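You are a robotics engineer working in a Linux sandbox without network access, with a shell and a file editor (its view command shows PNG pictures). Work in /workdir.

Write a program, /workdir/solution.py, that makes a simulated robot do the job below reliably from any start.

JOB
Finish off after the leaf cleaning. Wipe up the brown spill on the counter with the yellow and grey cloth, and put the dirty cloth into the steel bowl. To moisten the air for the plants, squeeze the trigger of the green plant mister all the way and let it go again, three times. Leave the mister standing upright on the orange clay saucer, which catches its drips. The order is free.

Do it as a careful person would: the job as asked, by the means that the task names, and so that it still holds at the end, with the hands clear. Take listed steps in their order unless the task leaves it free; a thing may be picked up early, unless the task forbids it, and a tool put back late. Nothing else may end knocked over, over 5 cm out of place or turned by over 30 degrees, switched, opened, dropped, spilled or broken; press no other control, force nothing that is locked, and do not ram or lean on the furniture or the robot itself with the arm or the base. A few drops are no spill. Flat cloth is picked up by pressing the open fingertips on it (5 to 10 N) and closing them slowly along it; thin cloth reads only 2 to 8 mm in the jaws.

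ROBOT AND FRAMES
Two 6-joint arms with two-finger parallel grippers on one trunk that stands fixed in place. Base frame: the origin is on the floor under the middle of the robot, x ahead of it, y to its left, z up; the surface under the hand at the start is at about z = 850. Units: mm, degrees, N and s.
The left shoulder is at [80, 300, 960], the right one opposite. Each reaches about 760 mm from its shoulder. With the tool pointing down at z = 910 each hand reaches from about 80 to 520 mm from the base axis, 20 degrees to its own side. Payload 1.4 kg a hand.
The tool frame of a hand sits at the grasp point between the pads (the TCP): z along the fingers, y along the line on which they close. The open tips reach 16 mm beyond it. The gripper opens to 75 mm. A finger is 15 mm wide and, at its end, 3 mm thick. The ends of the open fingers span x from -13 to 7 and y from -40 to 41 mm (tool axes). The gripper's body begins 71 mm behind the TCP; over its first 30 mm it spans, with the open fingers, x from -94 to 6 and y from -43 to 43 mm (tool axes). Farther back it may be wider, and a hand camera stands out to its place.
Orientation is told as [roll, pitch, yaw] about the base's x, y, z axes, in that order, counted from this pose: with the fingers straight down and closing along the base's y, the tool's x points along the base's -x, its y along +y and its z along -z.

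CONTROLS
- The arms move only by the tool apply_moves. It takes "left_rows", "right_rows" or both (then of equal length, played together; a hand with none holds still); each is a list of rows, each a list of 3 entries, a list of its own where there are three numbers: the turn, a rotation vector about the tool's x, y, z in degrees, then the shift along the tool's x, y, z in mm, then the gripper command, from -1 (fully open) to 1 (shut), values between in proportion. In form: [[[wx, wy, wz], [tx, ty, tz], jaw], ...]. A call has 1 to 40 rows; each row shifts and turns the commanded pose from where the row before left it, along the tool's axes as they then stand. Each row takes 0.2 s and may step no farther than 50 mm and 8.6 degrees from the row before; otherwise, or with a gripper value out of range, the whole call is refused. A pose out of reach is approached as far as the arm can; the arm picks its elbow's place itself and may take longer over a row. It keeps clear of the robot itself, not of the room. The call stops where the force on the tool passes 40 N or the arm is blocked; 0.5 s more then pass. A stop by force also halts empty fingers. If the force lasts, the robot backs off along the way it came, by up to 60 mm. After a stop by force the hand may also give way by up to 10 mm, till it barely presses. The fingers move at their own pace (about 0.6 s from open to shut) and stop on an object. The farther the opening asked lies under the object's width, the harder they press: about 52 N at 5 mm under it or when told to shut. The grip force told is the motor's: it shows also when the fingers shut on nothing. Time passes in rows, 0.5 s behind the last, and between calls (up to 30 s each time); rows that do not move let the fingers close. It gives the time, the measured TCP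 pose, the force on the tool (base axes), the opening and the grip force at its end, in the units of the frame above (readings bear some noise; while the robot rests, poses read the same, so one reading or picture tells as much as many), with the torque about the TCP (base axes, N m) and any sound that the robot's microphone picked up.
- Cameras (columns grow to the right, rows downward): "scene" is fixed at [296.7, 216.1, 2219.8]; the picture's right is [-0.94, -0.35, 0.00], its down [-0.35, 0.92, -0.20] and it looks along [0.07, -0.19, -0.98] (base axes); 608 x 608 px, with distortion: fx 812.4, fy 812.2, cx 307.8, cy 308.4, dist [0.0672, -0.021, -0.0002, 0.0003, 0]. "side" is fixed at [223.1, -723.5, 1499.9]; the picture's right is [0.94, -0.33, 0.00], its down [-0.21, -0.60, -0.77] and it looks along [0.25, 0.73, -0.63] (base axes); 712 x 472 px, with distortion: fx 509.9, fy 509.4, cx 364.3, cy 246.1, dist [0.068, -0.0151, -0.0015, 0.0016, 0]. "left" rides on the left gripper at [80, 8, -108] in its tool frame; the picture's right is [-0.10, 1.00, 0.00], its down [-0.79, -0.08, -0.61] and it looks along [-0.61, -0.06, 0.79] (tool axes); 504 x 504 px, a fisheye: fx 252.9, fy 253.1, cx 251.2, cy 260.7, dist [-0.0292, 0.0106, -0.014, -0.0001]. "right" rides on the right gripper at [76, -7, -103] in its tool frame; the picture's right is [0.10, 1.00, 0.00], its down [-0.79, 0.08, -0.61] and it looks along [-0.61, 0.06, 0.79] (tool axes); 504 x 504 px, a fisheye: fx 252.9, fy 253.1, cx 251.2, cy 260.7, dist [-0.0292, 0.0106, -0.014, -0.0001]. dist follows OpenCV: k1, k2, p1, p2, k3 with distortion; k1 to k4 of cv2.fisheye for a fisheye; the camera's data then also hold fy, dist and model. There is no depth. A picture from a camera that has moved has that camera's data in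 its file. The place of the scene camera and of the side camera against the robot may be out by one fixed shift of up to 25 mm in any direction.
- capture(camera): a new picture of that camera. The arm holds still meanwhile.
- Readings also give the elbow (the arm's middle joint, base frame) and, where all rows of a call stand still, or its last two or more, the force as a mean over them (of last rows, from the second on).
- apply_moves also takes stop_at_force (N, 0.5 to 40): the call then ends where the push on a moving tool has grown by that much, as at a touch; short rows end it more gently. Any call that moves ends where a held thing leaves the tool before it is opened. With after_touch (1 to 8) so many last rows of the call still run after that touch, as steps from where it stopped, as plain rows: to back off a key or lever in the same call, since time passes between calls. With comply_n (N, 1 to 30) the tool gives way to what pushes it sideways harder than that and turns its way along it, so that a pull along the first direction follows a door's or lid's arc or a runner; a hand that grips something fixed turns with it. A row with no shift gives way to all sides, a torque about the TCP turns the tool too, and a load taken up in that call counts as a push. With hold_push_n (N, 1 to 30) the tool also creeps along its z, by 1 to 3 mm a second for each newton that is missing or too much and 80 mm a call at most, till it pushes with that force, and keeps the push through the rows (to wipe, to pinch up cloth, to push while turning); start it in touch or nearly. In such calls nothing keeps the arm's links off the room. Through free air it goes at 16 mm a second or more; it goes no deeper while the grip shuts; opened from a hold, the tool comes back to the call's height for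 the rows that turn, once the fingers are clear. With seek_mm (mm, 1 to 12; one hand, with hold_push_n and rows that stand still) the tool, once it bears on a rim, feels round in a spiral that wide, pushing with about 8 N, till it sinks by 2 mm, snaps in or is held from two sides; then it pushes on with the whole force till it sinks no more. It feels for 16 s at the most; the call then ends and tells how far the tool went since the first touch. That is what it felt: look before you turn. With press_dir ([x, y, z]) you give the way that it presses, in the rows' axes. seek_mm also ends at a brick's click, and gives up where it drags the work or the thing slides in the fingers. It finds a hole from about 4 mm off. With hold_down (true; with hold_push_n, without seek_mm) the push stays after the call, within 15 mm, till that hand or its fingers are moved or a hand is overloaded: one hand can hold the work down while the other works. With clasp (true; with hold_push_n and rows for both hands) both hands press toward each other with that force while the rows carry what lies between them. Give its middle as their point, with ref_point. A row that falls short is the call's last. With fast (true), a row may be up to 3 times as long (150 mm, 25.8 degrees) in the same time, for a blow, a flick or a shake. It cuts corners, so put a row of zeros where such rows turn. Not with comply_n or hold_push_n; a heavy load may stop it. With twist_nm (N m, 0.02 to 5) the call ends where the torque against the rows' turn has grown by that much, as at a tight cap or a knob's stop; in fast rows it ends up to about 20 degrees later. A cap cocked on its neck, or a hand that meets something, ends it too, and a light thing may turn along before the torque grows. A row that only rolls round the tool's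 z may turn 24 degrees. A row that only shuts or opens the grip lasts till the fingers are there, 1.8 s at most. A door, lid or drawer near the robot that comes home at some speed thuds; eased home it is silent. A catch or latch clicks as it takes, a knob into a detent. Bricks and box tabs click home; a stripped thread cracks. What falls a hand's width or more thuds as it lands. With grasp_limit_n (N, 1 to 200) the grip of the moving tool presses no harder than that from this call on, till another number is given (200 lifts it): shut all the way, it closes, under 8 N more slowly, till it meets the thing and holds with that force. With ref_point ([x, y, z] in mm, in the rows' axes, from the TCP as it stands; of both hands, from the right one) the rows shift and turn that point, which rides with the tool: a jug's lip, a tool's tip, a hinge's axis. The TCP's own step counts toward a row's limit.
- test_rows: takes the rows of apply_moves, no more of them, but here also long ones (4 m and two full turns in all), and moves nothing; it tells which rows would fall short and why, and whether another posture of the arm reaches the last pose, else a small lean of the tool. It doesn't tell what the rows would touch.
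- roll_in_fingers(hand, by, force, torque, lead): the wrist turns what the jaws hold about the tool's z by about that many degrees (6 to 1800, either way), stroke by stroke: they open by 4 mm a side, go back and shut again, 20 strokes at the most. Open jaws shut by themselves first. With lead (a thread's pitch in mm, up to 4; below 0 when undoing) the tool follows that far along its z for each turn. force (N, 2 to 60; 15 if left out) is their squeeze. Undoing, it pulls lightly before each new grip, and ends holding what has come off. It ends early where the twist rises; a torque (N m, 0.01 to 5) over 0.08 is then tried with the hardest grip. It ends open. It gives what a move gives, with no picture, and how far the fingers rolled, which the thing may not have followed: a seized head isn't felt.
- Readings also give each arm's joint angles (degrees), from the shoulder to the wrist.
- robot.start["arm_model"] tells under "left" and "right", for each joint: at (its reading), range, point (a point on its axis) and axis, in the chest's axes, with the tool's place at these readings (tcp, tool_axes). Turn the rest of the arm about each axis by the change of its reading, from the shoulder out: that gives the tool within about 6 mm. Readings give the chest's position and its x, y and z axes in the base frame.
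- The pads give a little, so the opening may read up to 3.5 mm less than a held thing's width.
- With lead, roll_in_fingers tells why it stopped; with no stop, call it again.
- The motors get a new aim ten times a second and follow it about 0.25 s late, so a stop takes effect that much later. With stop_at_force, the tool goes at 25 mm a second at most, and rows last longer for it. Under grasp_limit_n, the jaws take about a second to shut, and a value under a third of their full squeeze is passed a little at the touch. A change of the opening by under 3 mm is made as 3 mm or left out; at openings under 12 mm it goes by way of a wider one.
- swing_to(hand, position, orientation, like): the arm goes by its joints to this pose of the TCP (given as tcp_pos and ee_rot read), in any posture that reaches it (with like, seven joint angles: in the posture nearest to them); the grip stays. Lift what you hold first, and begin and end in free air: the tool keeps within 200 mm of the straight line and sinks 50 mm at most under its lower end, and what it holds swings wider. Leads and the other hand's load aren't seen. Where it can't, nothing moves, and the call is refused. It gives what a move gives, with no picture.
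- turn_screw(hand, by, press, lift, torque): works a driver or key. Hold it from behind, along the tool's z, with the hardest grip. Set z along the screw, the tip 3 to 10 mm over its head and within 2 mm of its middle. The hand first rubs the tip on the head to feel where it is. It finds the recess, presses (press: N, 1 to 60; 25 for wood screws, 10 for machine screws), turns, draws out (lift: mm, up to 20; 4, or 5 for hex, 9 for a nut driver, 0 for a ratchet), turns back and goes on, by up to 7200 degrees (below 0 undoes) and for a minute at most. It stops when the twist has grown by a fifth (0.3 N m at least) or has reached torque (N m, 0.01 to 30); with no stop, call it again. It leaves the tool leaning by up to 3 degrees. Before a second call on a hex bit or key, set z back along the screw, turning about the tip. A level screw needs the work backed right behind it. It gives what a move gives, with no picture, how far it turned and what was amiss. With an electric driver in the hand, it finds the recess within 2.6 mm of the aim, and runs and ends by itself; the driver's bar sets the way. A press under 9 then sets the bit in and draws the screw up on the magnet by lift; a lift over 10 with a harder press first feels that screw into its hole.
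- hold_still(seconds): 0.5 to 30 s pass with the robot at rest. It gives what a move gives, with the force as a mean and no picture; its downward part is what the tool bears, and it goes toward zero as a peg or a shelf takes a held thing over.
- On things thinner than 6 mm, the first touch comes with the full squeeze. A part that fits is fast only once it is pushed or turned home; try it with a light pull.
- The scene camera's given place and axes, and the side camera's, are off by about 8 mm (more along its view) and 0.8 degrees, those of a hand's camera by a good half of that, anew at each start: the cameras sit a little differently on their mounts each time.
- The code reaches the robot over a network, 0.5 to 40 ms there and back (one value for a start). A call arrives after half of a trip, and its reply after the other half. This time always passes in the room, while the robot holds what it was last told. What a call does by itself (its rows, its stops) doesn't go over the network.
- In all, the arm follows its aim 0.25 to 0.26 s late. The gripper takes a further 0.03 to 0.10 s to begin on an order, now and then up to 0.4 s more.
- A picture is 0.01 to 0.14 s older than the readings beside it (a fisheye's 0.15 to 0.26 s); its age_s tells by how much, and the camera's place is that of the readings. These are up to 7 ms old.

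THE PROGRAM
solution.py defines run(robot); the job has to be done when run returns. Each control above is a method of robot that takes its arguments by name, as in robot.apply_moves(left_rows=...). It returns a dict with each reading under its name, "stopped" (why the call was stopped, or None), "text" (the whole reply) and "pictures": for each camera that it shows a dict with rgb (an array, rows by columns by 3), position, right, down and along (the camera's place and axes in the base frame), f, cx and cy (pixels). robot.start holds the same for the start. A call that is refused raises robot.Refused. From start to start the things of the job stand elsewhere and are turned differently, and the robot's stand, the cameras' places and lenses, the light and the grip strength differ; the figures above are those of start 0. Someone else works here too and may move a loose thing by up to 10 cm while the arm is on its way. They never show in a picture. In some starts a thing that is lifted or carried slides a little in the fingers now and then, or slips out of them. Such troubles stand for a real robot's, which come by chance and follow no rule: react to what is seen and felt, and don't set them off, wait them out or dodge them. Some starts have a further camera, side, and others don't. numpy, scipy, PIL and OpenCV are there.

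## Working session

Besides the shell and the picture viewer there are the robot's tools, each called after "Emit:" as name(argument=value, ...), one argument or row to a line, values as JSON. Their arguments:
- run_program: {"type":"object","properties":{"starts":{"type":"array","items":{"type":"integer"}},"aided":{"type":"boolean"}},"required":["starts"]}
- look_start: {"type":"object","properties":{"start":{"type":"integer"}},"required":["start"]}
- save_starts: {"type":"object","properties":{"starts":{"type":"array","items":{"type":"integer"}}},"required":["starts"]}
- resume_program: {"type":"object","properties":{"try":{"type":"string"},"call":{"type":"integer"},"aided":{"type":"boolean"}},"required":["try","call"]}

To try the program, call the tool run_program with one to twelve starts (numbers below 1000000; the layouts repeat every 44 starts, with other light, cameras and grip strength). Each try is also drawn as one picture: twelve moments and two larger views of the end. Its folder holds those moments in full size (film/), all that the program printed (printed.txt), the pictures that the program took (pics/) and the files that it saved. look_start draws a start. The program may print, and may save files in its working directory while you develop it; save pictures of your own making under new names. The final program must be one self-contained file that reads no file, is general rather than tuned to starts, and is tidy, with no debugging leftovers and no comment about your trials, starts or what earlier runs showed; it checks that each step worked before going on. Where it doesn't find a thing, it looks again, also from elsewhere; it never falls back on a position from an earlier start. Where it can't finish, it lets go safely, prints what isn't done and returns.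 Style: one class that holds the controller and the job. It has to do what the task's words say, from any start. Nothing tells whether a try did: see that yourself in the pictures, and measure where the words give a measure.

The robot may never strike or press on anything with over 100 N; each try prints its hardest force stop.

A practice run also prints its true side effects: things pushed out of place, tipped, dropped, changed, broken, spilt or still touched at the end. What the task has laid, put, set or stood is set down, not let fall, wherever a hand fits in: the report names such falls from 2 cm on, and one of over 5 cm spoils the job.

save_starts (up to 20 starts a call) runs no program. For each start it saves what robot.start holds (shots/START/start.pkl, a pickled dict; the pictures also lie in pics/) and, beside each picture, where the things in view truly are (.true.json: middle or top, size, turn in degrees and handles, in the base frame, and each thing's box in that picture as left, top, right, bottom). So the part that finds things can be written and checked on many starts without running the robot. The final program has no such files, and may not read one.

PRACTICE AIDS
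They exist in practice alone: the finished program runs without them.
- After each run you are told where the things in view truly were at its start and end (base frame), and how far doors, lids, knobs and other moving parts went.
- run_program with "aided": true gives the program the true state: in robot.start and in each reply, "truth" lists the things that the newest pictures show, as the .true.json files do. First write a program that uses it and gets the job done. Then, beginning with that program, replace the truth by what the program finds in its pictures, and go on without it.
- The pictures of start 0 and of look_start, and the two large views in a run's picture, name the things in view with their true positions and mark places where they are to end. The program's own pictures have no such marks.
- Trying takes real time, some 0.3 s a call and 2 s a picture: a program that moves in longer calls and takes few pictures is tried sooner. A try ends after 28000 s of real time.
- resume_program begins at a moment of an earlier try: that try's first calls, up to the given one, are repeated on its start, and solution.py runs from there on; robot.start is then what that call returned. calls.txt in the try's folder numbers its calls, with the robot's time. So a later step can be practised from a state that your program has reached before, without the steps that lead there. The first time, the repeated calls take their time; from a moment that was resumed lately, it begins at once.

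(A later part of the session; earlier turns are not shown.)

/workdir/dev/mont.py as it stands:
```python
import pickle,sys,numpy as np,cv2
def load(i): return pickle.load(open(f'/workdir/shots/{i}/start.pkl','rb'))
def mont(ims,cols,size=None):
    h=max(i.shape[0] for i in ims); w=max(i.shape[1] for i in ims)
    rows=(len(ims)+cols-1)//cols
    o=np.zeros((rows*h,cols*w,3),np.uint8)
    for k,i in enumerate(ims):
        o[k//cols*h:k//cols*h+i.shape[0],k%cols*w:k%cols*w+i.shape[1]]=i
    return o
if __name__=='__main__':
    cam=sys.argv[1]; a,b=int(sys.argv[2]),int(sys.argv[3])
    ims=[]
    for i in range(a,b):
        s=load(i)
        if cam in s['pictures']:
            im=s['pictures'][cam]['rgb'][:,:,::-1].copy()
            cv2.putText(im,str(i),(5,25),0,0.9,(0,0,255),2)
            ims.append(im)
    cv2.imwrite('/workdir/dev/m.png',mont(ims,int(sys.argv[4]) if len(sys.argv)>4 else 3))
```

```bash
cd /workdir && cat runs/018_start36/notes.txt | cut -c1-260; echo ======; cat runs/018_start41/notes.txt | cut -c1-260; ls runs/018_start36 runs/018_start36/film
```

```text
#8 fit 1 l 0.96 foot [658.8  92.6 869.7] rot [ 2.  -4.  -2.6] edge [ 34.1  74.  161.6] op 75.0 true [660.0, 90.0, 931.0] yaw -90.0 tilt 0 trig -0.0
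#8 approach_mister left -> False
#14 fit 2 l 0.96 foot [705.8 106.4 852.9] rot [ 1.7 -4.  -2.9] edge [ 19.4 122.3 176.7] op 75.0 true [660.0, 90.0, 931.0] yaw -90.0 tilt 0 trig -0.0
#14 approach_mister left -> False
#19 fit 3 l 0.95 foot [704.6 109.4 850.8] rot [ 1.7 -4.  -3. ] edge [ 16.1 120.7 180.1] op 75.0 true [660.0, 90.0, 931.0] yaw -90.0 tilt 0 trig -0.0
#19 approach_mister left -> False
#24 fit 4 l 0.96 foot [703.8 109.9 850.2] rot [ 1.8 -4.  -3. ] edge [ 15.1 119.1 179.3] op 75.0 true [660.0, 90.0, 931.0] yaw -90.0 tilt 0 trig -0.0
#24 approach_mister left -> False
#29 fit 5 l 0.96 foot [704.3 108.8 850.3] rot [ 1.7 -4.  -2.9] edge [ 17.  119.7 178.9] op 75.0 true [660.0, 90.0, 931.0] yaw -90.0 tilt 0 trig -0.0
#29 approach_mister left -> False
#34 fit 6 l 0.96 foot [703.9 109.3 850.7] rot [ 1.7 -4.  -2.9] edge [ 15.7 119.5 179.1] op 75.0 true [660.0, 90.0, 931.0] yaw -90.0 tilt 0 trig -0.0
#34 approach_mister left -> False
#39 fit 7 l 0.96 foot [704. 109. 850.] rot [ 1.8 -4.  -3. ] edge [ 17.  119.4 179.5] op 75.0 true [660.0, 90.0, 931.0] yaw -90.0 tilt 0 trig -0.0
#39 approach_mister left -> False
#42 attempt -> the trigger was squeezed only 0 times
#43 on_saucer -> False
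   plans [(-161, 30), (-185, 30), (0, 30), (7, 30)]
#48 fit 8 r 0.97 foot [706.4 107.9 831.5] rot [ 1.1 -1.1 -1.6] edge [  1.2 130.2 189.5] op 75.0 true [660.0, 90.0, 931.0] yaw -90.0 tilt 0 trig -0.0
#51 fit 9 r 0.95 foot [696.6 110.2 850.4] rot [ 1.2 -1.4 -2.9] edge [ -5.1  62.3 166.8] op 46.1 true [660.0, 90.0, 931.0] yaw -90.0 tilt 0 trig -0.0
#54 fit 10 r 1.00 foot [696.9 109.  850.4] rot [ 1.2 -1.3 -2.2] edge [ -0.9  33.3 166.9] op 46.1 true [660.0, 90.0, 931.0] yaw -90.0 tilt 0 trig -0.0
#54 approach_mister right -> True
#59 fit 11 r 0.95 foot [696.9 109.1 851.1] rot [ 1.3 -1.3 -3.7] edge [ -1.    0.7 164.6] op 46.1 true [660.0, 90.0, 931.0] yaw -90.0 tilt 0 trig -0.0
#59 enclose_mister right -> True
#62 fit 12 r 0.98 foot [696.  108.6 850.2] rot [ 1.4 -0.9 -1.9] edge [ -0.    1.1 165.1] op 28.5 true [661.0, 90.0, 931.0] yaw -90.0 tilt 0 trig -0.0
#66 lift_mister right -> True
#68 fit 13 r 0.98 foot [694.1 107.9 901.7] rot [ 2.2 -1.2 -1.4] edge [  0.    1.6 165.1] op 28.5 true [658.0, 87.0, 980.0] yaw -90.0 tilt 1 trig -0.0
   head 0.85 [-1.5 -1.9  0. ]
   stances [(-5, array([44., 13.,  9.]))] -3.3218426567104027
   too high by [0.1 0.3 0.4]
#76 fit 14 r 0.92 foot [692.9 103.7 850.1] rot [ 1.4 -1.5 -2.8] edge [  0.6   1.4 164.9] op 46.6 true [659.0, 86.0, 931.0] yaw -90.0 tilt 0 trig -0.0
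#77 let_go_mister right -> None
#79 on_saucer -> False
   plans [(-161, 30), (-185, 30), (1, 30), (7, 26)]
#84 fit 15 r 0.98 foot [692.7  97.1 848.4] rot [ 1.1 -1.3 -1.6] edge [  9.1 118.9 171.1] op 75.0 true [659.0, 86.0, 931.0] yaw -90.0 tilt 0 trig -0.0
#87 fit 16 r 0.97 foot [695.3 105.7 850.2] rot [ 1.2 -1.2 -2.4] edge [ -3.7  63.1 168. ] op 46.1 true [659.0, 86.0, 931.0] yaw -90.0 tilt 0 trig -0.0
#91 fit 17 r 1.00 foot [695.  104.5 850.7] rot [ 1.2 -1.2 -3.3] edge [ -0.9  32.6 166.7] op 46.1 true [659.0, 86.0, 931.0] yaw -90.0 tilt 0 trig -0.0
#91 approach_mister right -> True
#95 fit 18 r 0.97 foot [695.8 104.8 850.5] rot [ 1.3 -1.6 -5.2] edge [ -0.8   0.  166.5] op 46.1 true [659.0, 86.0, 931.0] yaw -90.0 tilt 0 trig -0.0
#95 enclose_mister right -> True
#98 fit 19 r 0.96 foot [695.9 103.1 850.3] rot [ 1.3 -1.4 -3.1] edge [ -0.    0.5 166.3] op 28.5 true [659.0, 85.0, 931.0] yaw -90.0 tilt 0 trig -0.0
#102 lift_mister right -> True
#104 fit 20 r 0.98 foot [691.2 100.3 893.7] rot [ 1.2 -0.3 -1.5] edge [  0.    1.3 166.4] op 28.5 true [655.0, 82.0, 972.0] yaw -90.0 tilt 1 trig -0.0
   head 0.86 [-1.7 -0.3  0. ]
   stances [(-2, array([44., 13.,  9.]))] -2.5519152462313563
#105 carry_way right -> (4.6 (44.2 13 9) ([ 689.4   78.  1042.7]/[-5.1 93.8  6.2] [ 755.9   31.1 1044.4]/[-5.4 90.1  6.8] [ 811.7  -50.  1046. ]/[-7.3 82.2  9.6] [ 798.4 -119.2 1045.8]/[-32.6  79.9  35.5]))
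#108 fit 21 r 0.98 foot [819.  -99.4 908.2] rot [  4.1 -10.7  45.4] edge [  0.1   1.1 166.5] op 28.5 true [772.0, -129.0, 987.0] yaw -43.0 tilt 10 trig -0.0
   head 0.87 [-4.1 -8.7  0. ]
   stances [(-2, array([45., 13.,  9.]))] -2.5519152462313563
#114 fit 22 r 0.94 foot [820.3 -99.1 902.6] rot [  4.2 -10.5  45.5] edge [  0.1   0.9 166.5] op 28.5 true [777.0, -120.0, 981.0] yaw -43.0 tilt 10 trig -0.0
   head 0.87 [1.5 1.8 0. ]
   stances [(-2, array([45., 13.,  9.]))] -2.5519152462313563
   too high by [-1.3  1.3 -0.4]
#122 fit 23 r 0.96 foot [818.1 -94.3 857.4] rot [ 1.9 -0.8 45.1] edge [  3.5  29.2 169.6] op 46.6 true [785.0, -110.0, 939.0] yaw -42.0 tilt 0 trig -0.0
#123 let_go_mister right -> None
#125 on_saucer -> True
#125 attempt -> None
#126 plan_wipe left -> (26.7 35 -90 [467.5 202.5 870. ])
   cloth by hand [27.5  4.7  0. ] 4347 25.67865533228533 35 -87.2088837814911
   pressed [-3.4  1.8 -3.3] [518.7 276.2 860.3] [3.0, 0.8, 7.5]
   pinched 8.3 [ 0.3  0.7 -4.3]
#134 pinch_cloth left -> [518.7 276.2 860.3]/[103.2 110.5 -32.5]
#136 plan_wipe left -> (26.7 35 -90 [467.5 202.5 870. ])
#138 plan_wipe left -> (26.7 35 -90 [467.5 202.5 870. ])
#140 plan_wipe left -> (26.7 35 -90 [467.5 202.5 870. ])
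#143 spill_left -> (0.0 0.0)
#143 hand_over_place left -> [465.8 134.4 850. ]
#149 attempt -> None
#150 cloth_in_bowl -> False
   cloth by hand [ 2.4 -3.3  0. ] 4277 25.34941747509623 35 81.91156821017
   pressed [-1.6 -1.4 -1.4] [437.1 147.  869.2] [0.4, 0.4, 8.8]
   pinched 7.8 [ 1.9  1.8 -1.6]
#158 pinch_cloth right -> [437.1 147.  869.2]/[-64.  132.6  20.2]
#161 bowl_way right -> (28.5 ([ 465.  -111.2 1160. ]/[-24.5 107.9  17.2] [ 465.  -111.2 1050. ]/[-30.7 135.1  11.8] [ 465.  -111.2  980. ]/[-36.6 161.2   4.8] [ 465.  -111.2  888. ]/[  39.9 -175.5   -0. ]))
#163 bowl_way right -> (28.5 ([ 468.4 -109.8 1160. ]/[-24.5 107.9  17.2] [ 468.4 -109.8 1050. ]/[-30.7 135.2  11.8] [ 468.4 -109.8  980. ]/[-36.6 161.2   4.8] [ 468.4 -109.8  888. ]/[  39.8 -175.5   -0. ]))
#170 cloth_in_bowl -> True
#170 attempt -> None
#171 on_saucer -> True
#171 attempt -> None
======
#8 fit 1 l 0.93 foot [719.2  41.5 843.2] rot [ 1.3 -0.   0. ] edge [ 24.  133.7 182.1] op 74.9 true [710.0, 40.0, 931.0] yaw -90.0 tilt 0 trig -0.0
#12 fit 2 l 0.95 foot [699.   41.8 853. ] rot [1.4 1.  0.6] edge [ 14.3  62.5 166.9] op 74.9 true [710.0, 40.0, 931.0] yaw -90.0 tilt 0 trig -0.0
#15 fit 3 l 0.99 foot [698.   40.7 850.5] rot [1.4 0.8 0.4] edge [ 14.6  32.2 171.5] op 74.9 true [710.0, 40.0, 931.0] yaw -90.0 tilt 0 trig -0.0
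#15 approach_mister left -> True
#20 fit 4 l 1.00 foot [698.9  39.4 851.3] rot [ 1.1  0.8 -0.7] edge [ 15.1   0.  169.7] op 74.9 true [710.0, 40.0, 931.0] yaw -90.0 tilt 0 trig -0.0
#20 enclose_mister left -> True
   #21 None ['heard: click']
   squeezed 47.7 52.8
#22 squeeze left -> True
#24 fit 5 l 0.98 foot [697.3  56.  851.9] rot [3.7 1.6 0.1] edge [  7.9  -1.3 161.9] op 74.6 true [710.0, 56.0, 932.0] yaw -90.0 tilt 2 trig -0.0
#28 fit 6 l 0.98 foot [697.8  55.6 851.7] rot [ 1.6  1.1 -0.1] edge [  9.3  -2.4 163.9] op 74.6 true [710.0, 58.0, 931.0] yaw -91.0 tilt 0 trig -0.0
#32 fit 7 l 1.00 foot [699.8  52.8 850.8] rot [ 1.1  0.8 -0.8] edge [ 11.9   0.1 172. ] op 74.6 true [710.0, 59.0, 931.0] yaw -90.0 tilt 0 trig -0.0
#36 fit 8 l 0.98 foot [700.5  46.6 850.9] rot [ 0.9  0.3 -1.9] edge [ 16.7  -0.3 172.8] op 74.6 true [710.0, 59.0, 931.0] yaw -90.0 tilt 0 trig -0.0
#36 enclose_mister left -> True
   #37 None ['heard: click']
   squeezed 51.2 52.4
#38 squeeze left -> True
#40 fit 9 l 0.98 foot [701.2  52.8 851.7] rot [ 1.  -0.1  1.3] edge [ 12.5  -2.6 171.8] op 74.9 true [709.0, 63.0, 931.0] yaw -86.0 tilt 0 trig -0.0
#44 fit 10 l 0.98 foot [700.6  51.9 851.5] rot [ 1.1 -0.1  1.3] edge [ 18.5  -0.4 174.1] op 74.9 true [709.0, 63.0, 931.0] yaw -86.0 tilt 0 trig -0.0
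#48 fit 11 l 1.00 foot [700.1  52.1 851. ] rot [1.1 0.2 1.7] edge [ 17.    0.  172.9] op 74.9 true [709.0, 63.0, 931.0] yaw -86.0 tilt 0 trig -0.0
#48 enclose_mister left -> True
   #49 None ['heard: click']
   squeezed 51.5 52.7
#50 squeeze left -> True
#52 fit 12 l 0.98 foot [702.7  55.  852.2] rot [1.1 0.1 2.2] edge [ 13.3   0.2 168.9] op 74.6 true [711.0, 63.0, 931.0] yaw -86.0 tilt 0 trig -0.0
#53 attempt -> None
#54 on_saucer -> False
   plans [(-593, 30), (-607, 30), (-8, 12), (-9, -36)]
#55 staging_place left -> ([680.  30. 850.] (0 0 0))
#59 fit 13 l 0.96 foot [701.7  55.3 846.8] rot [1.5 0.1 4.7] edge [ 12.9 115.8 170.7] op 74.6 true [711.0, 63.0, 931.0] yaw -86.0 tilt 0 trig -0.0
#62 fit 14 l 0.98 foot [704.6  68.5 853.2] rot [1.6 0.6 5.3] edge [ -0.5  64.8 164.9] op 45.4 true [711.0, 63.0, 931.0] yaw -86.0 tilt 0 trig -0.0
#65 fit 15 l 0.99 foot [702.4  66.3 851.3] rot [1.4 0.8 5.2] edge [  0.2  33.2 166. ] op 45.4 true [711.0, 63.0, 931.0] yaw -86.0 tilt 0 trig -0.0
#65 approach_mister left -> True
#72 fit 16 l 1.00 foot [703.   64.8 851.3] rot [1.4 0.9 5.9] edge [  0.6   0.8 168. ] op 45.4 true [711.0, 62.0, 931.0] yaw -84.0 tilt 0 trig -0.0
#72 enclose_mister left -> True
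#75 fit 17 l 1.00 foot [702.5  65.6 850.3] rot [0.9 0.8 5.7] edge [ -0.2   0.2 168.2] op 28.2 true [711.0, 63.0, 931.0] yaw -84.0 tilt 1 trig -0.0
#77 lift_mister left -> True
#79 fit 18 l 1.00 foot [703.5  66.4 894.1] rot [0.9 0.7 5.8] edge [ -0.1  -0.1 168.3] op 28.2 true [712.0, 63.0, 973.0] yaw -84.0 tilt 0 trig -0.0
   head 0.89 [ 1.5 -1.8  0. ]
   stances [(30, array([0, 0, 0]))] -10
#80 carry_way left -> (78.6 (0 0 0) ([ 693.6   45.  1044.7]/[-2.7 90.4  4.5] [ 686.2   35.4 1044.7]/[-2.9 90.4  4.7] [ 683.8   32.7 1044.7]/[-3.4 90.4  5.3] [ 681.1   30.1 1044.7]/[ 0.9 90.5  0.9]))
#83 fit 19 l 0.98 foot [680.   33.1 896.5] rot [0.7 0.5 0.5] edge [ -0.2   0.3 168.1] op 28.2 true [686.0, 32.0, 975.0] yaw -89.0 tilt 0 trig -0.0
   head 0.82 [-1.9 -1.3  0. ]
   stances [(30, array([0, 0, 0]))] -10
   too high by [-1.1 -0.5  0.1]
#92 fit 20 l 1.00 foot [676.2  33.6 850.6] rot [1.3 0.4 1.8] edge [  0.9  -1.6 167.7] op 46.4 true [685.0, 35.0, 931.0] yaw -86.0 tilt 0 trig -0.0
#93 let_go_mister left -> None
#95 on_saucer -> False
   plans [(-602, 30), (-617, 30), (-7, 30), (-10, 30)]
#100 fit 21 r 0.95 foot [682.1  20.2 830. ] rot [-2.2  1.9  1.4] edge [  8.5 130.7 189. ] op 74.9 true [685.0, 35.0, 931.0] yaw -86.0 tilt 0 trig -0.0
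#103 fit 22 r 0.99 foot [670.6  26.6 853. ] rot [-1.7  2.1  0.6] edge [ -1.3  62.3 165.1] op 46.1 true [685.0, 35.0, 931.0] yaw -86.0 tilt 0 trig -0.0
#106 fit 23 r 1.00 foot [670.   26.2 852.2] rot [-1.6  2.6  1.6] edge [ -0.7  33.3 163.8] op 46.1 true [685.0, 35.0, 931.0] yaw -86.0 tilt 0 trig -0.0
#106 approach_mister right -> True
#111 fit 24 r 0.98 foot [669.4  26.3 853.1] rot [-1.5  2.8  0.9] edge [  1.    0.9 163.6] op 46.1 true [685.0, 35.0, 931.0] yaw -86.0 tilt 0 trig -0.0
#114 fit 25 r 1.00 foot [668.5  26.5 850.1] rot [-1.5  2.8  0.6] edge [ -0.4   0.  166.2] op 46.1 true [685.0, 35.0, 931.0] yaw -86.0 tilt 0 trig -0.0
#114 enclose_mister right -> True
#117 fit 26 r 1.00 foot [668.5  25.9 850.8] rot [-1.4  3.   1.9] edge [ -0.1   0.6 166.1] op 28.2 true [685.0, 35.0, 931.0] yaw -86.0 tilt 0 trig -0.0
#121 lift_mister right -> True
#123 fit 27 r 1.00 foot [670.3  25.9 906.8] rot [-0.8  2.3  1.9] edge [ -0.1   0.7 166. ] op 28.2 true [684.0, 33.0, 985.0] yaw -86.0 tilt 1 trig -0.0
   head 0.82 [0. 0. 0.]
   stances [(-9, array([28., 15., 12.]))] -16.77935215673211
#124 carry_way right -> (23.7 (28.2 15 12) ([ 688.8    6.3 1042.4]/[-6.1 93.2  3.4] [ 749.3  -54.3 1045.9]/[-8.  82.3  6.9] [ 785.8 -155.2 1046. ]/[-6.3 79.2  5.2] [ 780.8 -208.  1046. ]/[-20.2  79.7  23.1]))
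#127 fit 28 r 1.00 foot [ 798.1 -200.2  886.7] rot [ 2.6 -6.8 29.3] edge [ -0.    0.3 166.2] op 28.2 true [791.0, -202.0, 966.0] yaw -59.0 tilt 10 trig -0.0
   head 0.82 [-8.4 -5.1  0. ]
   stances [(-26, array([19., 15., 12.]))] -16.77935215673211
   too high by [-0.6  0.1  1.4]
#137 fit 29 r 0.96 foot [ 752.2 -299.5  850.8] rot [ 1.7  2.4 29.8] edge [  3.2  -3.  166.1] op 46.4 true [773.0, -292.0, 931.0] yaw -59.0 tilt 0 trig -0.0
#138 let_go_mister right -> None
#140 on_saucer -> False
   plans [(-607, -1547), (-622, -1594), (-24, 24), (-32, 13)]
#143 attempt -> the mister or the saucer is out of reach
#144 plan_wipe left -> (16.7 35 -90 [472.5 131.2 870. ])
   cloth by hand [-5.1 -6.1  0. ] 5050 25.643233191546273 35 -81.5287628955862
   pressed [-3.2  1.5 -0.8] [489.8 196.5 871.8] [-3.3, -0.3, 7.5]
   pinched 9.0 [ 1.6 -1.8 -1. ]
#152 pinch_cloth left -> [489.8 196.5 871.8]/[ 99.2 113.3 -31.3]
#154 plan_wipe left -> (16.7 35 -90 [472.5 131.2 870. ])
#156 plan_wipe left -> (16.7 35 -90 [472.5 131.2 870. ])
#158 plan_wipe left -> (16.7 35 -90 [472.5 131.2 870. ])
#161 spill_left -> (0.0 0.0)
#161 hand_over_place left -> [405.7  82.1 850. ]
#167 attempt -> None
#168 cloth_in_bowl -> False
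   cloth by hand [-17.7  -1.7   0. ] 4403 23.392222650766335 35 75.6700485844789
   pressed [ 1.8  2.1 -0.5] [402.   91.7 879.9] [0.4, -0.4, 7.2]
   pinched 8.6 [ 1.8  1.8 -1.3]
#176 pinch_cloth right -> [402.   91.7 879.9]/[-104.   109.8   32.8]
#179 bowl_way right -> (20.4 ([ 514.3 -200.  1160. ]/[-12.2 109.5   8.5] [ 553.3 -191.2 1050. ]/[-15.3 137.3   5.9] [ 553.3 -191.2  980. ]/[-16.4 147.2   4.7] [ 553.3 -191.2  900. ]/[-16.4 147.2   4.7]))
#181 bowl_way right -> (20.4 ([ 511.7 -195.3 1160. ]/[-12.7 109.4   8.9] [ 550.6 -186.1 1050. ]/[-16.  137.2   6.1] [ 550.6 -186.1  980. ]/[-17.1 147.1   4.9] [ 550.6 -186.1  900. ]/[-17.1 147.1   4.9]))
#188 cloth_in_bowl -> True
#188 attempt -> None
#189 on_saucer -> False
   plans [(-607, -1545), (-622, -1592), (-23, 24), (-31, 14)]
#192 attempt -> the mister or the saucer is out of reach
runs/018_start36:
calls.txt
film
film.png
fit_01.png
fit_02.png
fit_03.png
fit_04.png
fit_05.png
fit_06.png
fit_07.png
fit_08.png
fit_09.png
fit_10.png
fit_11.png
fit_12.png
fit_13.png
fit_14.png
fit_15.png
fit_16.png
fit_17.png
fit_18.png
fit_19.png
fit_20.png
fit_21.png
fit_22.png
fit_23.png
log.pkl
notes.txt
pics
printed.txt
solution.py

runs/018_start36/film:
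00_0s.png
01_16s.png
02_32s.png
03_55s.png
04_81s.png
05_99s.png
06_125s.png
07_150s.png
08_177s.png
09_212s.png
10_231s.png
11_238s.png
```

```bash
cd /workdir && cat dev/plan.py && cat dev/core.py && (OMP_NUM_THREADS=1 timeout 550 python dev/plan.py 2>&1 | cut -c1-200)
```

```text
exec(open('/workdir/dev/core.py').read())
import time
class R: pass
note=lambda *a:None
for i in (map(int,sys.argv[1:]) if sys.argv[1:] else range(44)):
    s=load(i); r=R(); r.start=s; J=LeafCareFinish(r); T=truth(i); t=time.time()
    c=lambda n:np.r_[T[n]['centre'][:2],850.]
    p=s['pictures']['scene']; J.refresh(p,'cloth','spill')
    J.bowl,J.saucer,J.mister=c('steel mixing bowl'),c('plant saucer'),(c('plant mister'),J.turn(90*UP))
    tr=J.choose_grip(LEFT,J.mister,TRIGGER_GRIP)[0]
    h,yaw,pl,st,_=J.plan_placing(); out=''
    if st:
        J.mister=(st[0],J.held_at(J.planned_hold(yaw,pl),st[0],st[1][0])[1]@J.planned_hold(yaw,pl)[1]); out='stage %s %s'%(st[0][:2],st[1][0]); h,yaw,pl,st,_=J.plan_placing()
    hold=J.planned_hold(yaw,pl); spot=J.saucer+8*UP; P=J.grip_on(J.mister,yaw,pl); J.pose=lambda hand:(P[0]+45*UP,P[1])
    sts=J.stances(h,hold,spot); m,stance,way=J.carry_way(h,hold,spot,sts)
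    print(i,'trig %.0f'%tr,h,yaw,pl[2],'take %.0f'%J.choose_grip(h,J.mister,pl)[0],'leave %.0f'%sts[0][0],'carry %.0f'%m,np.array(stance).round(),'h',[round((w[0]+w[1]@hold[0])[2]-850) for w in way],'bowl %.0f'%J.bowl_way(RIGHT)[0],out,st or '','%.0fs'%(time.time()-t))
import sys,glob; sys.path.insert(0,'/workdir/dev')
from mont import *; from tab import truth
exec(''.join(open(f).read() for f in sorted(glob.glob('/workdir/src/*.py'))))
note=print
np.set_printoptions(precision=1,suppress=True,linewidth=200)
def overlay(J,pic,parts,pose,others=(),S=2,im=None,col=(0,0,255)):
    if im is None: im=cv2.resize(pic['rgb'][:,:,::-1],None,fx=S,fy=S,interpolation=cv2.INTER_CUBIC)
    o,A=pose; pts,_=J.silhouette((pic['position']-o)@A,parts,[(p-o)@A for p in others],2.0)
    for u in J.project(pic,pts@A.T+o): cv2.circle(im,tuple(((u+.5)*S*8-4).astype(int)),5,col,-1,cv2.LINE_AA,3)
    return im
import json
def rpic(run,name):
    f=glob.glob('/workdir/runs/%s*/pics/%s.png'%(run,name))[0]
    p=json.load(open(f[:-4]+'.json')); p['rgb']=cv2.imread(f)[:,:,::-1].copy(); p['position']=np.array(p['position']); return p
0 trig 16 right -90 0.0 take 30 leave 27 carry 30 [-12.  -2.   0.] h [45, 45, 45, 45] bowl 28   7s
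1 trig 24 right -90 0.0 take 30 leave 28 carry 32 [ 3. -2.  0.] h [45, 45, 45, 45] bowl 28   6s
2 trig 24 right -90 -6.0 take 30 leave 21 carry 28 [10.  8.  3.] h [45, 45, 45, 47] bowl 28   4s
3 trig 24 right -90 0.0 take 30 leave 27 carry 48 [24. -2.  0.] h [45, 45, 45, 45] bowl 28   3s
4 trig 24 right -90 0.0 take 30 leave 28 carry 67 [-7. -2.  0.] h [45, 45, 45, 45] bowl 28   7s
5 trig 24 right -90 0.0 take 30 leave 27 carry 67 [-23.  -2.   0.] h [45, 45, 45, 45] bowl 28   4s
6 trig 24 right -90 0.0 take 30 leave 28 carry 54 [-3. -2.  0.] h [45, 45, 45, 45] bowl 28   5s
7 trig 24 right -90 0.0 take 30 leave 27 carry 58 [19. -2.  0.] h [45, 45, 45, 45] bowl 28   5s
8 trig 24 right -90 0.0 take 30 leave 27 carry 49 [16. -2.  0.] h [45, 45, 45, 45] bowl 28   3s
9 trig 24 right -90 -6.0 take 30 leave 18 carry 40 [ 5. 11.  6.] h [45, 45, 45, 48] bowl 28   4s
10 trig 24 right -90 0.0 take 30 leave 28 carry 42 [-3. -2.  0.] h [45, 45, 45, 45] bowl 28   4s
11 trig 24 right -90 -6.0 take 30 leave 21 carry 27 [10.  8.  3.] h [45, 45, 45, 47] bowl 28   5s
12 trig 24 right -90 0.0 take 30 leave 22 carry 36 [-1.  8.  3.] h [45, 45, 45, 47] bowl 28   3s
13 trig 24 right -90 0.0 take 30 leave 27 carry 61 [-29.  -2.   0.] h [45, 45, 45, 45] bowl 28   4s
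14 trig 24 right -90 0.0 take 30 leave 27 carry 48 [-36.  -2.   0.] h [45, 45, 45, 45] bowl 28   4s
15 trig 24 right -90 -6.0 take 30 leave 22 carry 30 [4. 8. 3.] h [45, 45, 45, 47] bowl 28   3s
16 trig 24 right -90 -6.0 take 30 leave 18 carry 44 [ 6. 11.  6.] h [45, 45, 45, 48] bowl 28   4s
17 trig 24 right -90 0.0 take 30 leave 28 carry 35 [ 1. -2.  0.] h [45, 45, 45, 45] bowl 28   4s
18 trig 24 right -90 -6.0 take 30 leave 18 carry 29 [ 8. 11.  6.] h [45, 45, 45, 48] bowl 28   3s
19 trig 24 right -90 0.0 take 30 leave 28 carry 58 [ 2. -2.  0.] h [45, 45, 45, 45] bowl 28   5s
20 trig 24 right -90 0.0 take 30 leave 7 carry 23 [43.  8.  3.] h [45, 113, 97, 47] bowl 28   2s
21 trig 24 right -90 0.0 take 30 leave 28 carry 62 [-8. -2.  0.] h [45, 45, 45, 45] bowl 28   4s
22 trig 24 right -90 0.0 take 30 leave 27 carry 46 [25. -2.  0.] h [45, 45, 45, 45] bowl 28   3s
23 trig 24 right -90 0.0 take 30 leave 24 carry 31 [-47.   4.   0.] h [45, 45, 45, 45] bowl 28   3s
24 trig 24 right -90 0.0 take 30 leave 21 carry 30 [20. -2.  0.] h [45, 45, 45, 45] bowl 28   3s
25 trig 24 right -90 0.0 take 30 leave 26 carry 36 [46. -2.  0.] h [45, 45, 45, 45] bowl 28   4s
26 trig 24 right -90 0.0 take 30 leave 22 carry 24 [12.  4.  0.] h [45, 45, 45, 45] bowl 28   6s
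27 trig 24 right -90 -6.0 take 30 leave 18 carry 30 [-2. 11.  6.] h [45, 45, 45, 48] bowl 28   3s
28 trig 24 right -90 0.0 take 30 leave 26 carry 36 [45. -2.  0.] h [45, 45, 45, 45] bowl 28   2s
29 trig 24 right -90 0.0 take 30 leave 27 carry 49 [-25.  -2.   0.] h [45, 45, 45, 45] bowl 28   8s
30 trig 24 right -90 0.0 take 30 leave 27 carry 48 [27. -2.  0.] h [45, 45, 45, 45] bowl 28   3s
31 trig 24 right -90 -6.0 take 30 leave 18 carry 31 [ 6. 11.  6.] h [45, 45, 45, 48] bowl 28   4s
32 trig 24 right -90 0.0 take 30 leave 28 carry 56 [ 4. -2.  0.] h [45, 45, 45, 45] bowl 28   4s
33 trig 24 right -90 -6.0 take 30 leave 5 carry 2 [37. 13.  9.] h [54, 78, 123, 50] bowl 23   2s
34 trig 16 left -90 0.0 take 30 leave 12 carry 28 [-26.  15.  12.] h [45, 45, 45, 52] bowl 28   3s
35 trig 24 right -90 0.0 take 30 leave 22 carry 31 [28. -2.  0.] h [45, 50, 49, 45] bowl 24 stage [680.  60.] 0  3s
36 trig 16 right -90 0.0 take 30 leave 0 carry 20 [45. 11.  6.] h [45, 47, 50, 48] bowl 24   2s
37 trig 24 right -90 0.0 take 30 leave 14 carry 28 [44.  8.  3.] h [45, 45, 48, 47] bowl 28   3s
38 trig 24 right -90 0.0 take 30 leave 1 carry 34 [-16.  11.   6.] h [45, 45, 45, 48] bowl 23   1s
39 trig 24 right -90 -6.0 take 30 leave 18 carry 43 [-3. 11.  6.] h [45, 45, 45, 48] bowl 28   4s
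40 trig 24 right -90 0.0 take 30 leave 26 carry 26 [12. -2.  0.] h [45, 45, 45, 45] bowl 28   4s
41 trig 24 right -90 0.0 take 30 leave 2 carry 1 [29. 11.  6.] h [45, 47, 49, 48] bowl 24   2s
42 trig 24 right -90 -6.0 take 30 leave 17 carry 7 [41. 11.  6.] h [46, 48, 50, 48] bowl 24 stage [680.  60.] 0  3s
43 trig 24 right -90 -6.0 take 30 leave 18 carry 28 [12. 11.  6.] h [45, 45, 45, 48] bowl 28   3s
```

```bash
cd /workdir && cat dev/lg.py; python dev/lg.py 018_start36 "steel mixing bowl" | tail -8; cat runs/018_start36/printed.txt | cut -c1-400 | tail -20
```

```text
import pickle,sys,glob,numpy as np
np.set_printoptions(precision=1,suppress=True,linewidth=200)
# lg.py RUN first last : calls with pose ; lg.py RUN thing : when the thing moved
L=pickle.load(open(glob.glob('/workdir/runs/'+sys.argv[1]+'*/log.pkl')[0],'rb'))
if sys.argv[2].isdigit():
    for i in range(int(sys.argv[2]),int(sys.argv[3])+1):
        k,kw,r=L[i-1]
        h=[x for x in ('left','right') if x+'_rows' in kw]
        if not h:
            T={t['name']:t for t in r.get('truth',[])}; m=T.get('plant mister')
            print(i,k,kw,(m['centre'],m['tilt']) if m else ''); continue
        h=h[0]; rows=kw[h+'_rows']
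        print(i,h[0],len(rows),'sum',np.sum([x[1] for x in rows],0),'pos',r[h+'_tcp_pos'],r[h+'_ee_rot'],'F',r[h+'_wrist_force'],'op',r[h+'_opening'],'elb',r[h+'_elbow'])
        for l in r['text'].split('\n'):
            if 'out of reach' in l or 'stopped' in l: print('    ',l[:420])
else:
    last=None
    for i,(k,kw,r) in enumerate(L):
        for t in r.get('truth',[]):
            if sys.argv[2] in t['name'] and 'trigger' not in t['name'] and 'head' not in t['name']:
                c=np.array(t['centre'])
                if last is None or np.linalg.norm(c-last)>(float(sys.argv[3]) if len(sys.argv)>3 else 2.5): print(i+1,r.get('time_s'),c,t.get('tilt')); last=c
1 None [ 509. -156.  912.] 0
151 199.9 [ 425. -129.  912.] 0
155 202.8 [ 446. -131.  919.] 10
156 204.9 [ 438. -123.  912.] 0
Not done: misting (the trigger was squeezed only 0 times)
calls 171 t 237.7 cpu 18 clicks 0 stops [] reach [] heard []
```

View /workdir/runs/018_start36/film.png

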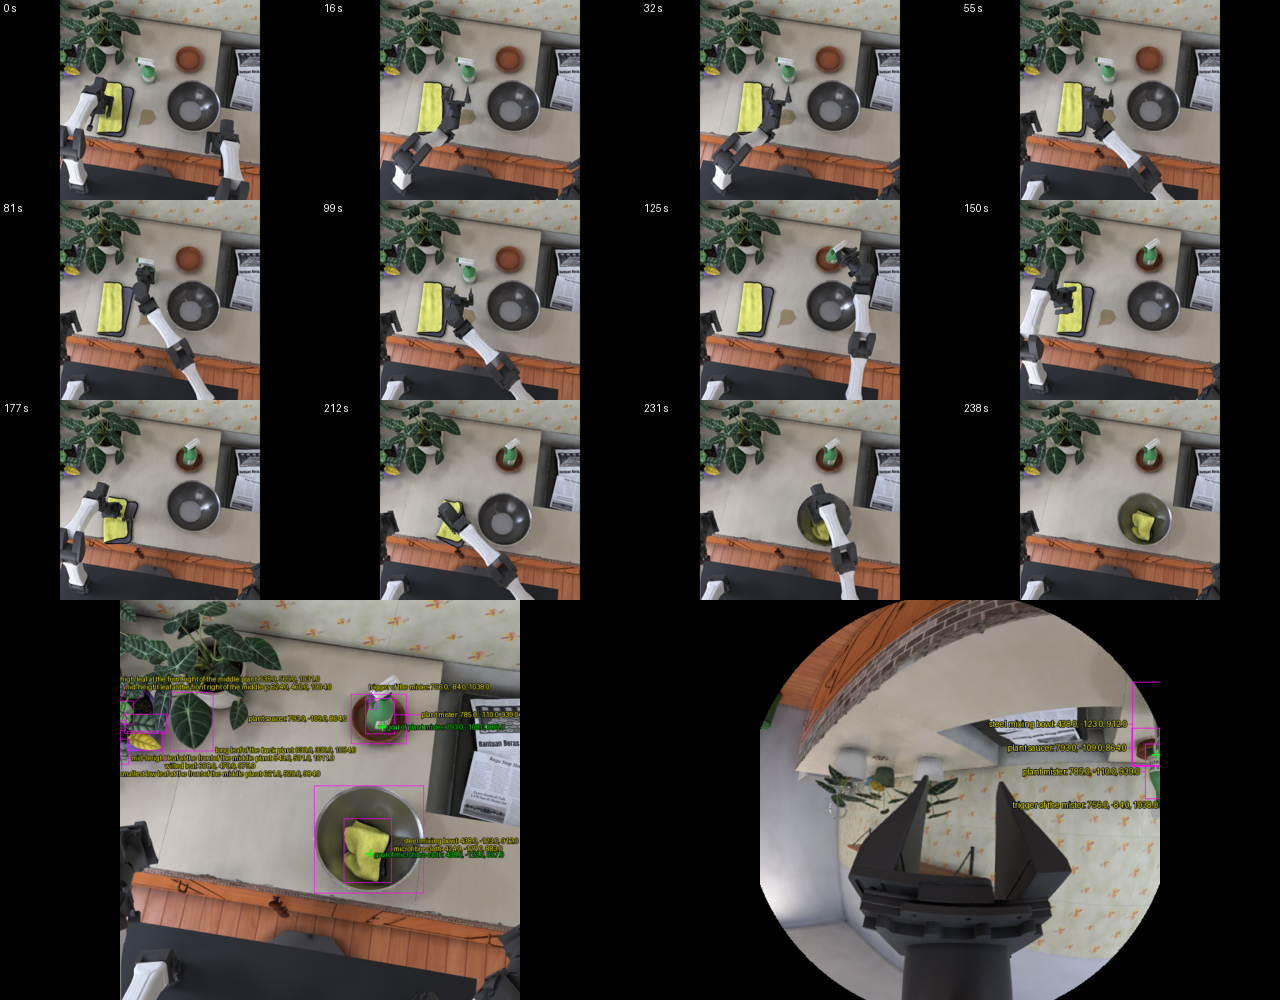

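```bash
cd /workdir && python dev/lg.py 018_start36 149 166 | cut -c1-220; ls runs/018_start36/pics | tail -12; cat dev/show.py
```

```text
149 l 19 sum [ 109.5  103.8 -190.4] pos [313.7, 367.7, 1099.5] [-0.1, -50.0, 14.3] F [0.5, -0.1, -1.7] op 49.9 elb [-58.1, 267.1, 1182.0]
150 capture {'camera': 'scene'} ([785.0, -110.0, 939.0], 0)
151 r 24 sum [-177.2  397.8  273.4] pos [405.6, 142.9, 956.0] [-0.4, -35.3, 82.1] F [-9.9, -10.6, -3.8] op 75.0 elb [208.9, -130.1, 1125.1]
152 capture {'camera': 'scene'} ([785.0, -110.0, 939.0], 0)
153 hold_still {'seconds': 0.5} ([785.0, -110.0, 939.0], 0)
154 capture {'camera': 'right'} ([785.0, -110.0, 939.0], 0)
155 r 6 sum [38.6 -1.8 45.7] pos [409.5, 139.7, 899.6] [-0.2, -35.2, 51.6] F [3.3, 3.3, 2.6] op 75.0 elb [189.0, -137.2, 1144.9]
156 r 8 sum [37.7 -0.5 32.1] pos [407.3, 137.7, 873.3] [-0.1, -34.6, 51.6] F [-1.8, -2.3, 5.1] op 75.0 elb [191.0, -135.0, 1142.0]
157 r 4 sum [19.3 -0.6 10. ] pos [407.1, 137.5, 871.9] [-0.2, -34.4, 51.7] F [0.4, 0.4, 8.8] op 75.0 elb [191.0, -135.0, 1142.0]
158 r 14 sum [0. 0. 0.] pos [410.6, 140.7, 871.7] [-0.3, -35.2, 51.6] F [-2.0, -1.1, 8.2] op 7.8 elb [191.9, -132.9, 1140.9]
159 r 9 sum [-72.5   0.7 -66.7] pos [408.2, 137.3, 907.4] [-0.1, -34.3, 51.2] F [-5.5, -5.9, -3.5] op 7.8 elb [189.0, -137.0, 1145.1]
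160 r 14 sum [-204.5    0.1 -143.6] pos [409.0, 138.0, 1156.9] [0.6, -74.0, 50.5] F [3.8, 3.9, 1.3] op 7.8 elb [119.0, -225.9, 1213.0]
161 capture {'camera': 'scene'} ([785.0, -110.0, 939.0], 0)
162 r 15 sum [  51.9 -216.4 -134.4] pos [433.0, -115.8, 1162.0] [0.2, -69.8, 26.7] F [1.0, 2.2, 0.3] op 7.7 elb [26.8, -315.8, 1218.1]
163 capture {'camera': 'scene'} ([785.0, -110.0, 939.0], 0)
164 r 16 sum [142.1   0.2 213.9] pos [440.9, -116.4, 899.7] [-0.2, -1.1, 26.7] F [-7.2, -2.4, 0.6] op 7.7 elb [248.9, -208.0, 1143.1]
165 r 1 sum [-2.1  0.9 -8.5] pos [441.3, -115.9, 899.6] [-0.3, -1.3, 27.3] F [-0.1, -0.1, -0.4] op 7.7 elb [248.2, -208.0, 1143.9]
166 r 5 sum [0. 0. 0.] pos [441.6, -115.7, 899.7] [-0.3, -1.4, 27.3] F [5.0, 1.8, 1.2] op 50.1 elb [248.2, -208.0, 1143.9]
170_scene.json
170_scene.png
172_right.json
172_right.png
180_scene.json
180_scene.png
182_scene.json
182_scene.png
190_scene.json
190_scene.png
191_scene.json
191_scene.png
import sys,glob,cv2,numpy as np
sys.path.insert(0,'/workdir/dev')
from mont import mont
# show.py rundir cam [cols] [first] [last] [scale]
d=glob.glob('/workdir/runs/'+sys.argv[1]+'*')[0]
fs=sorted(glob.glob(d+'/pics/*'+sys.argv[2]+'.png'))
a=sys.argv[3:]
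cols=int(a[0]) if a else 3
if len(a)>2: fs=fs[int(a[1]):int(a[2])]
sc=float(a[3]) if len(a)>3 else 1
ims=[]
for f in fs:
    im=cv2.resize(cv2.imread(f),None,fx=sc,fy=sc,interpolation=cv2.INTER_CUBIC if sc>1 else cv2.INTER_AREA); cv2.putText(im,f.split('/')[-1][:-4],(5,20),0,0.6,(0,0,255),2); ims.append(im)
cv2.imwrite('/workdir/dev/m.png',mont(ims,cols))
```

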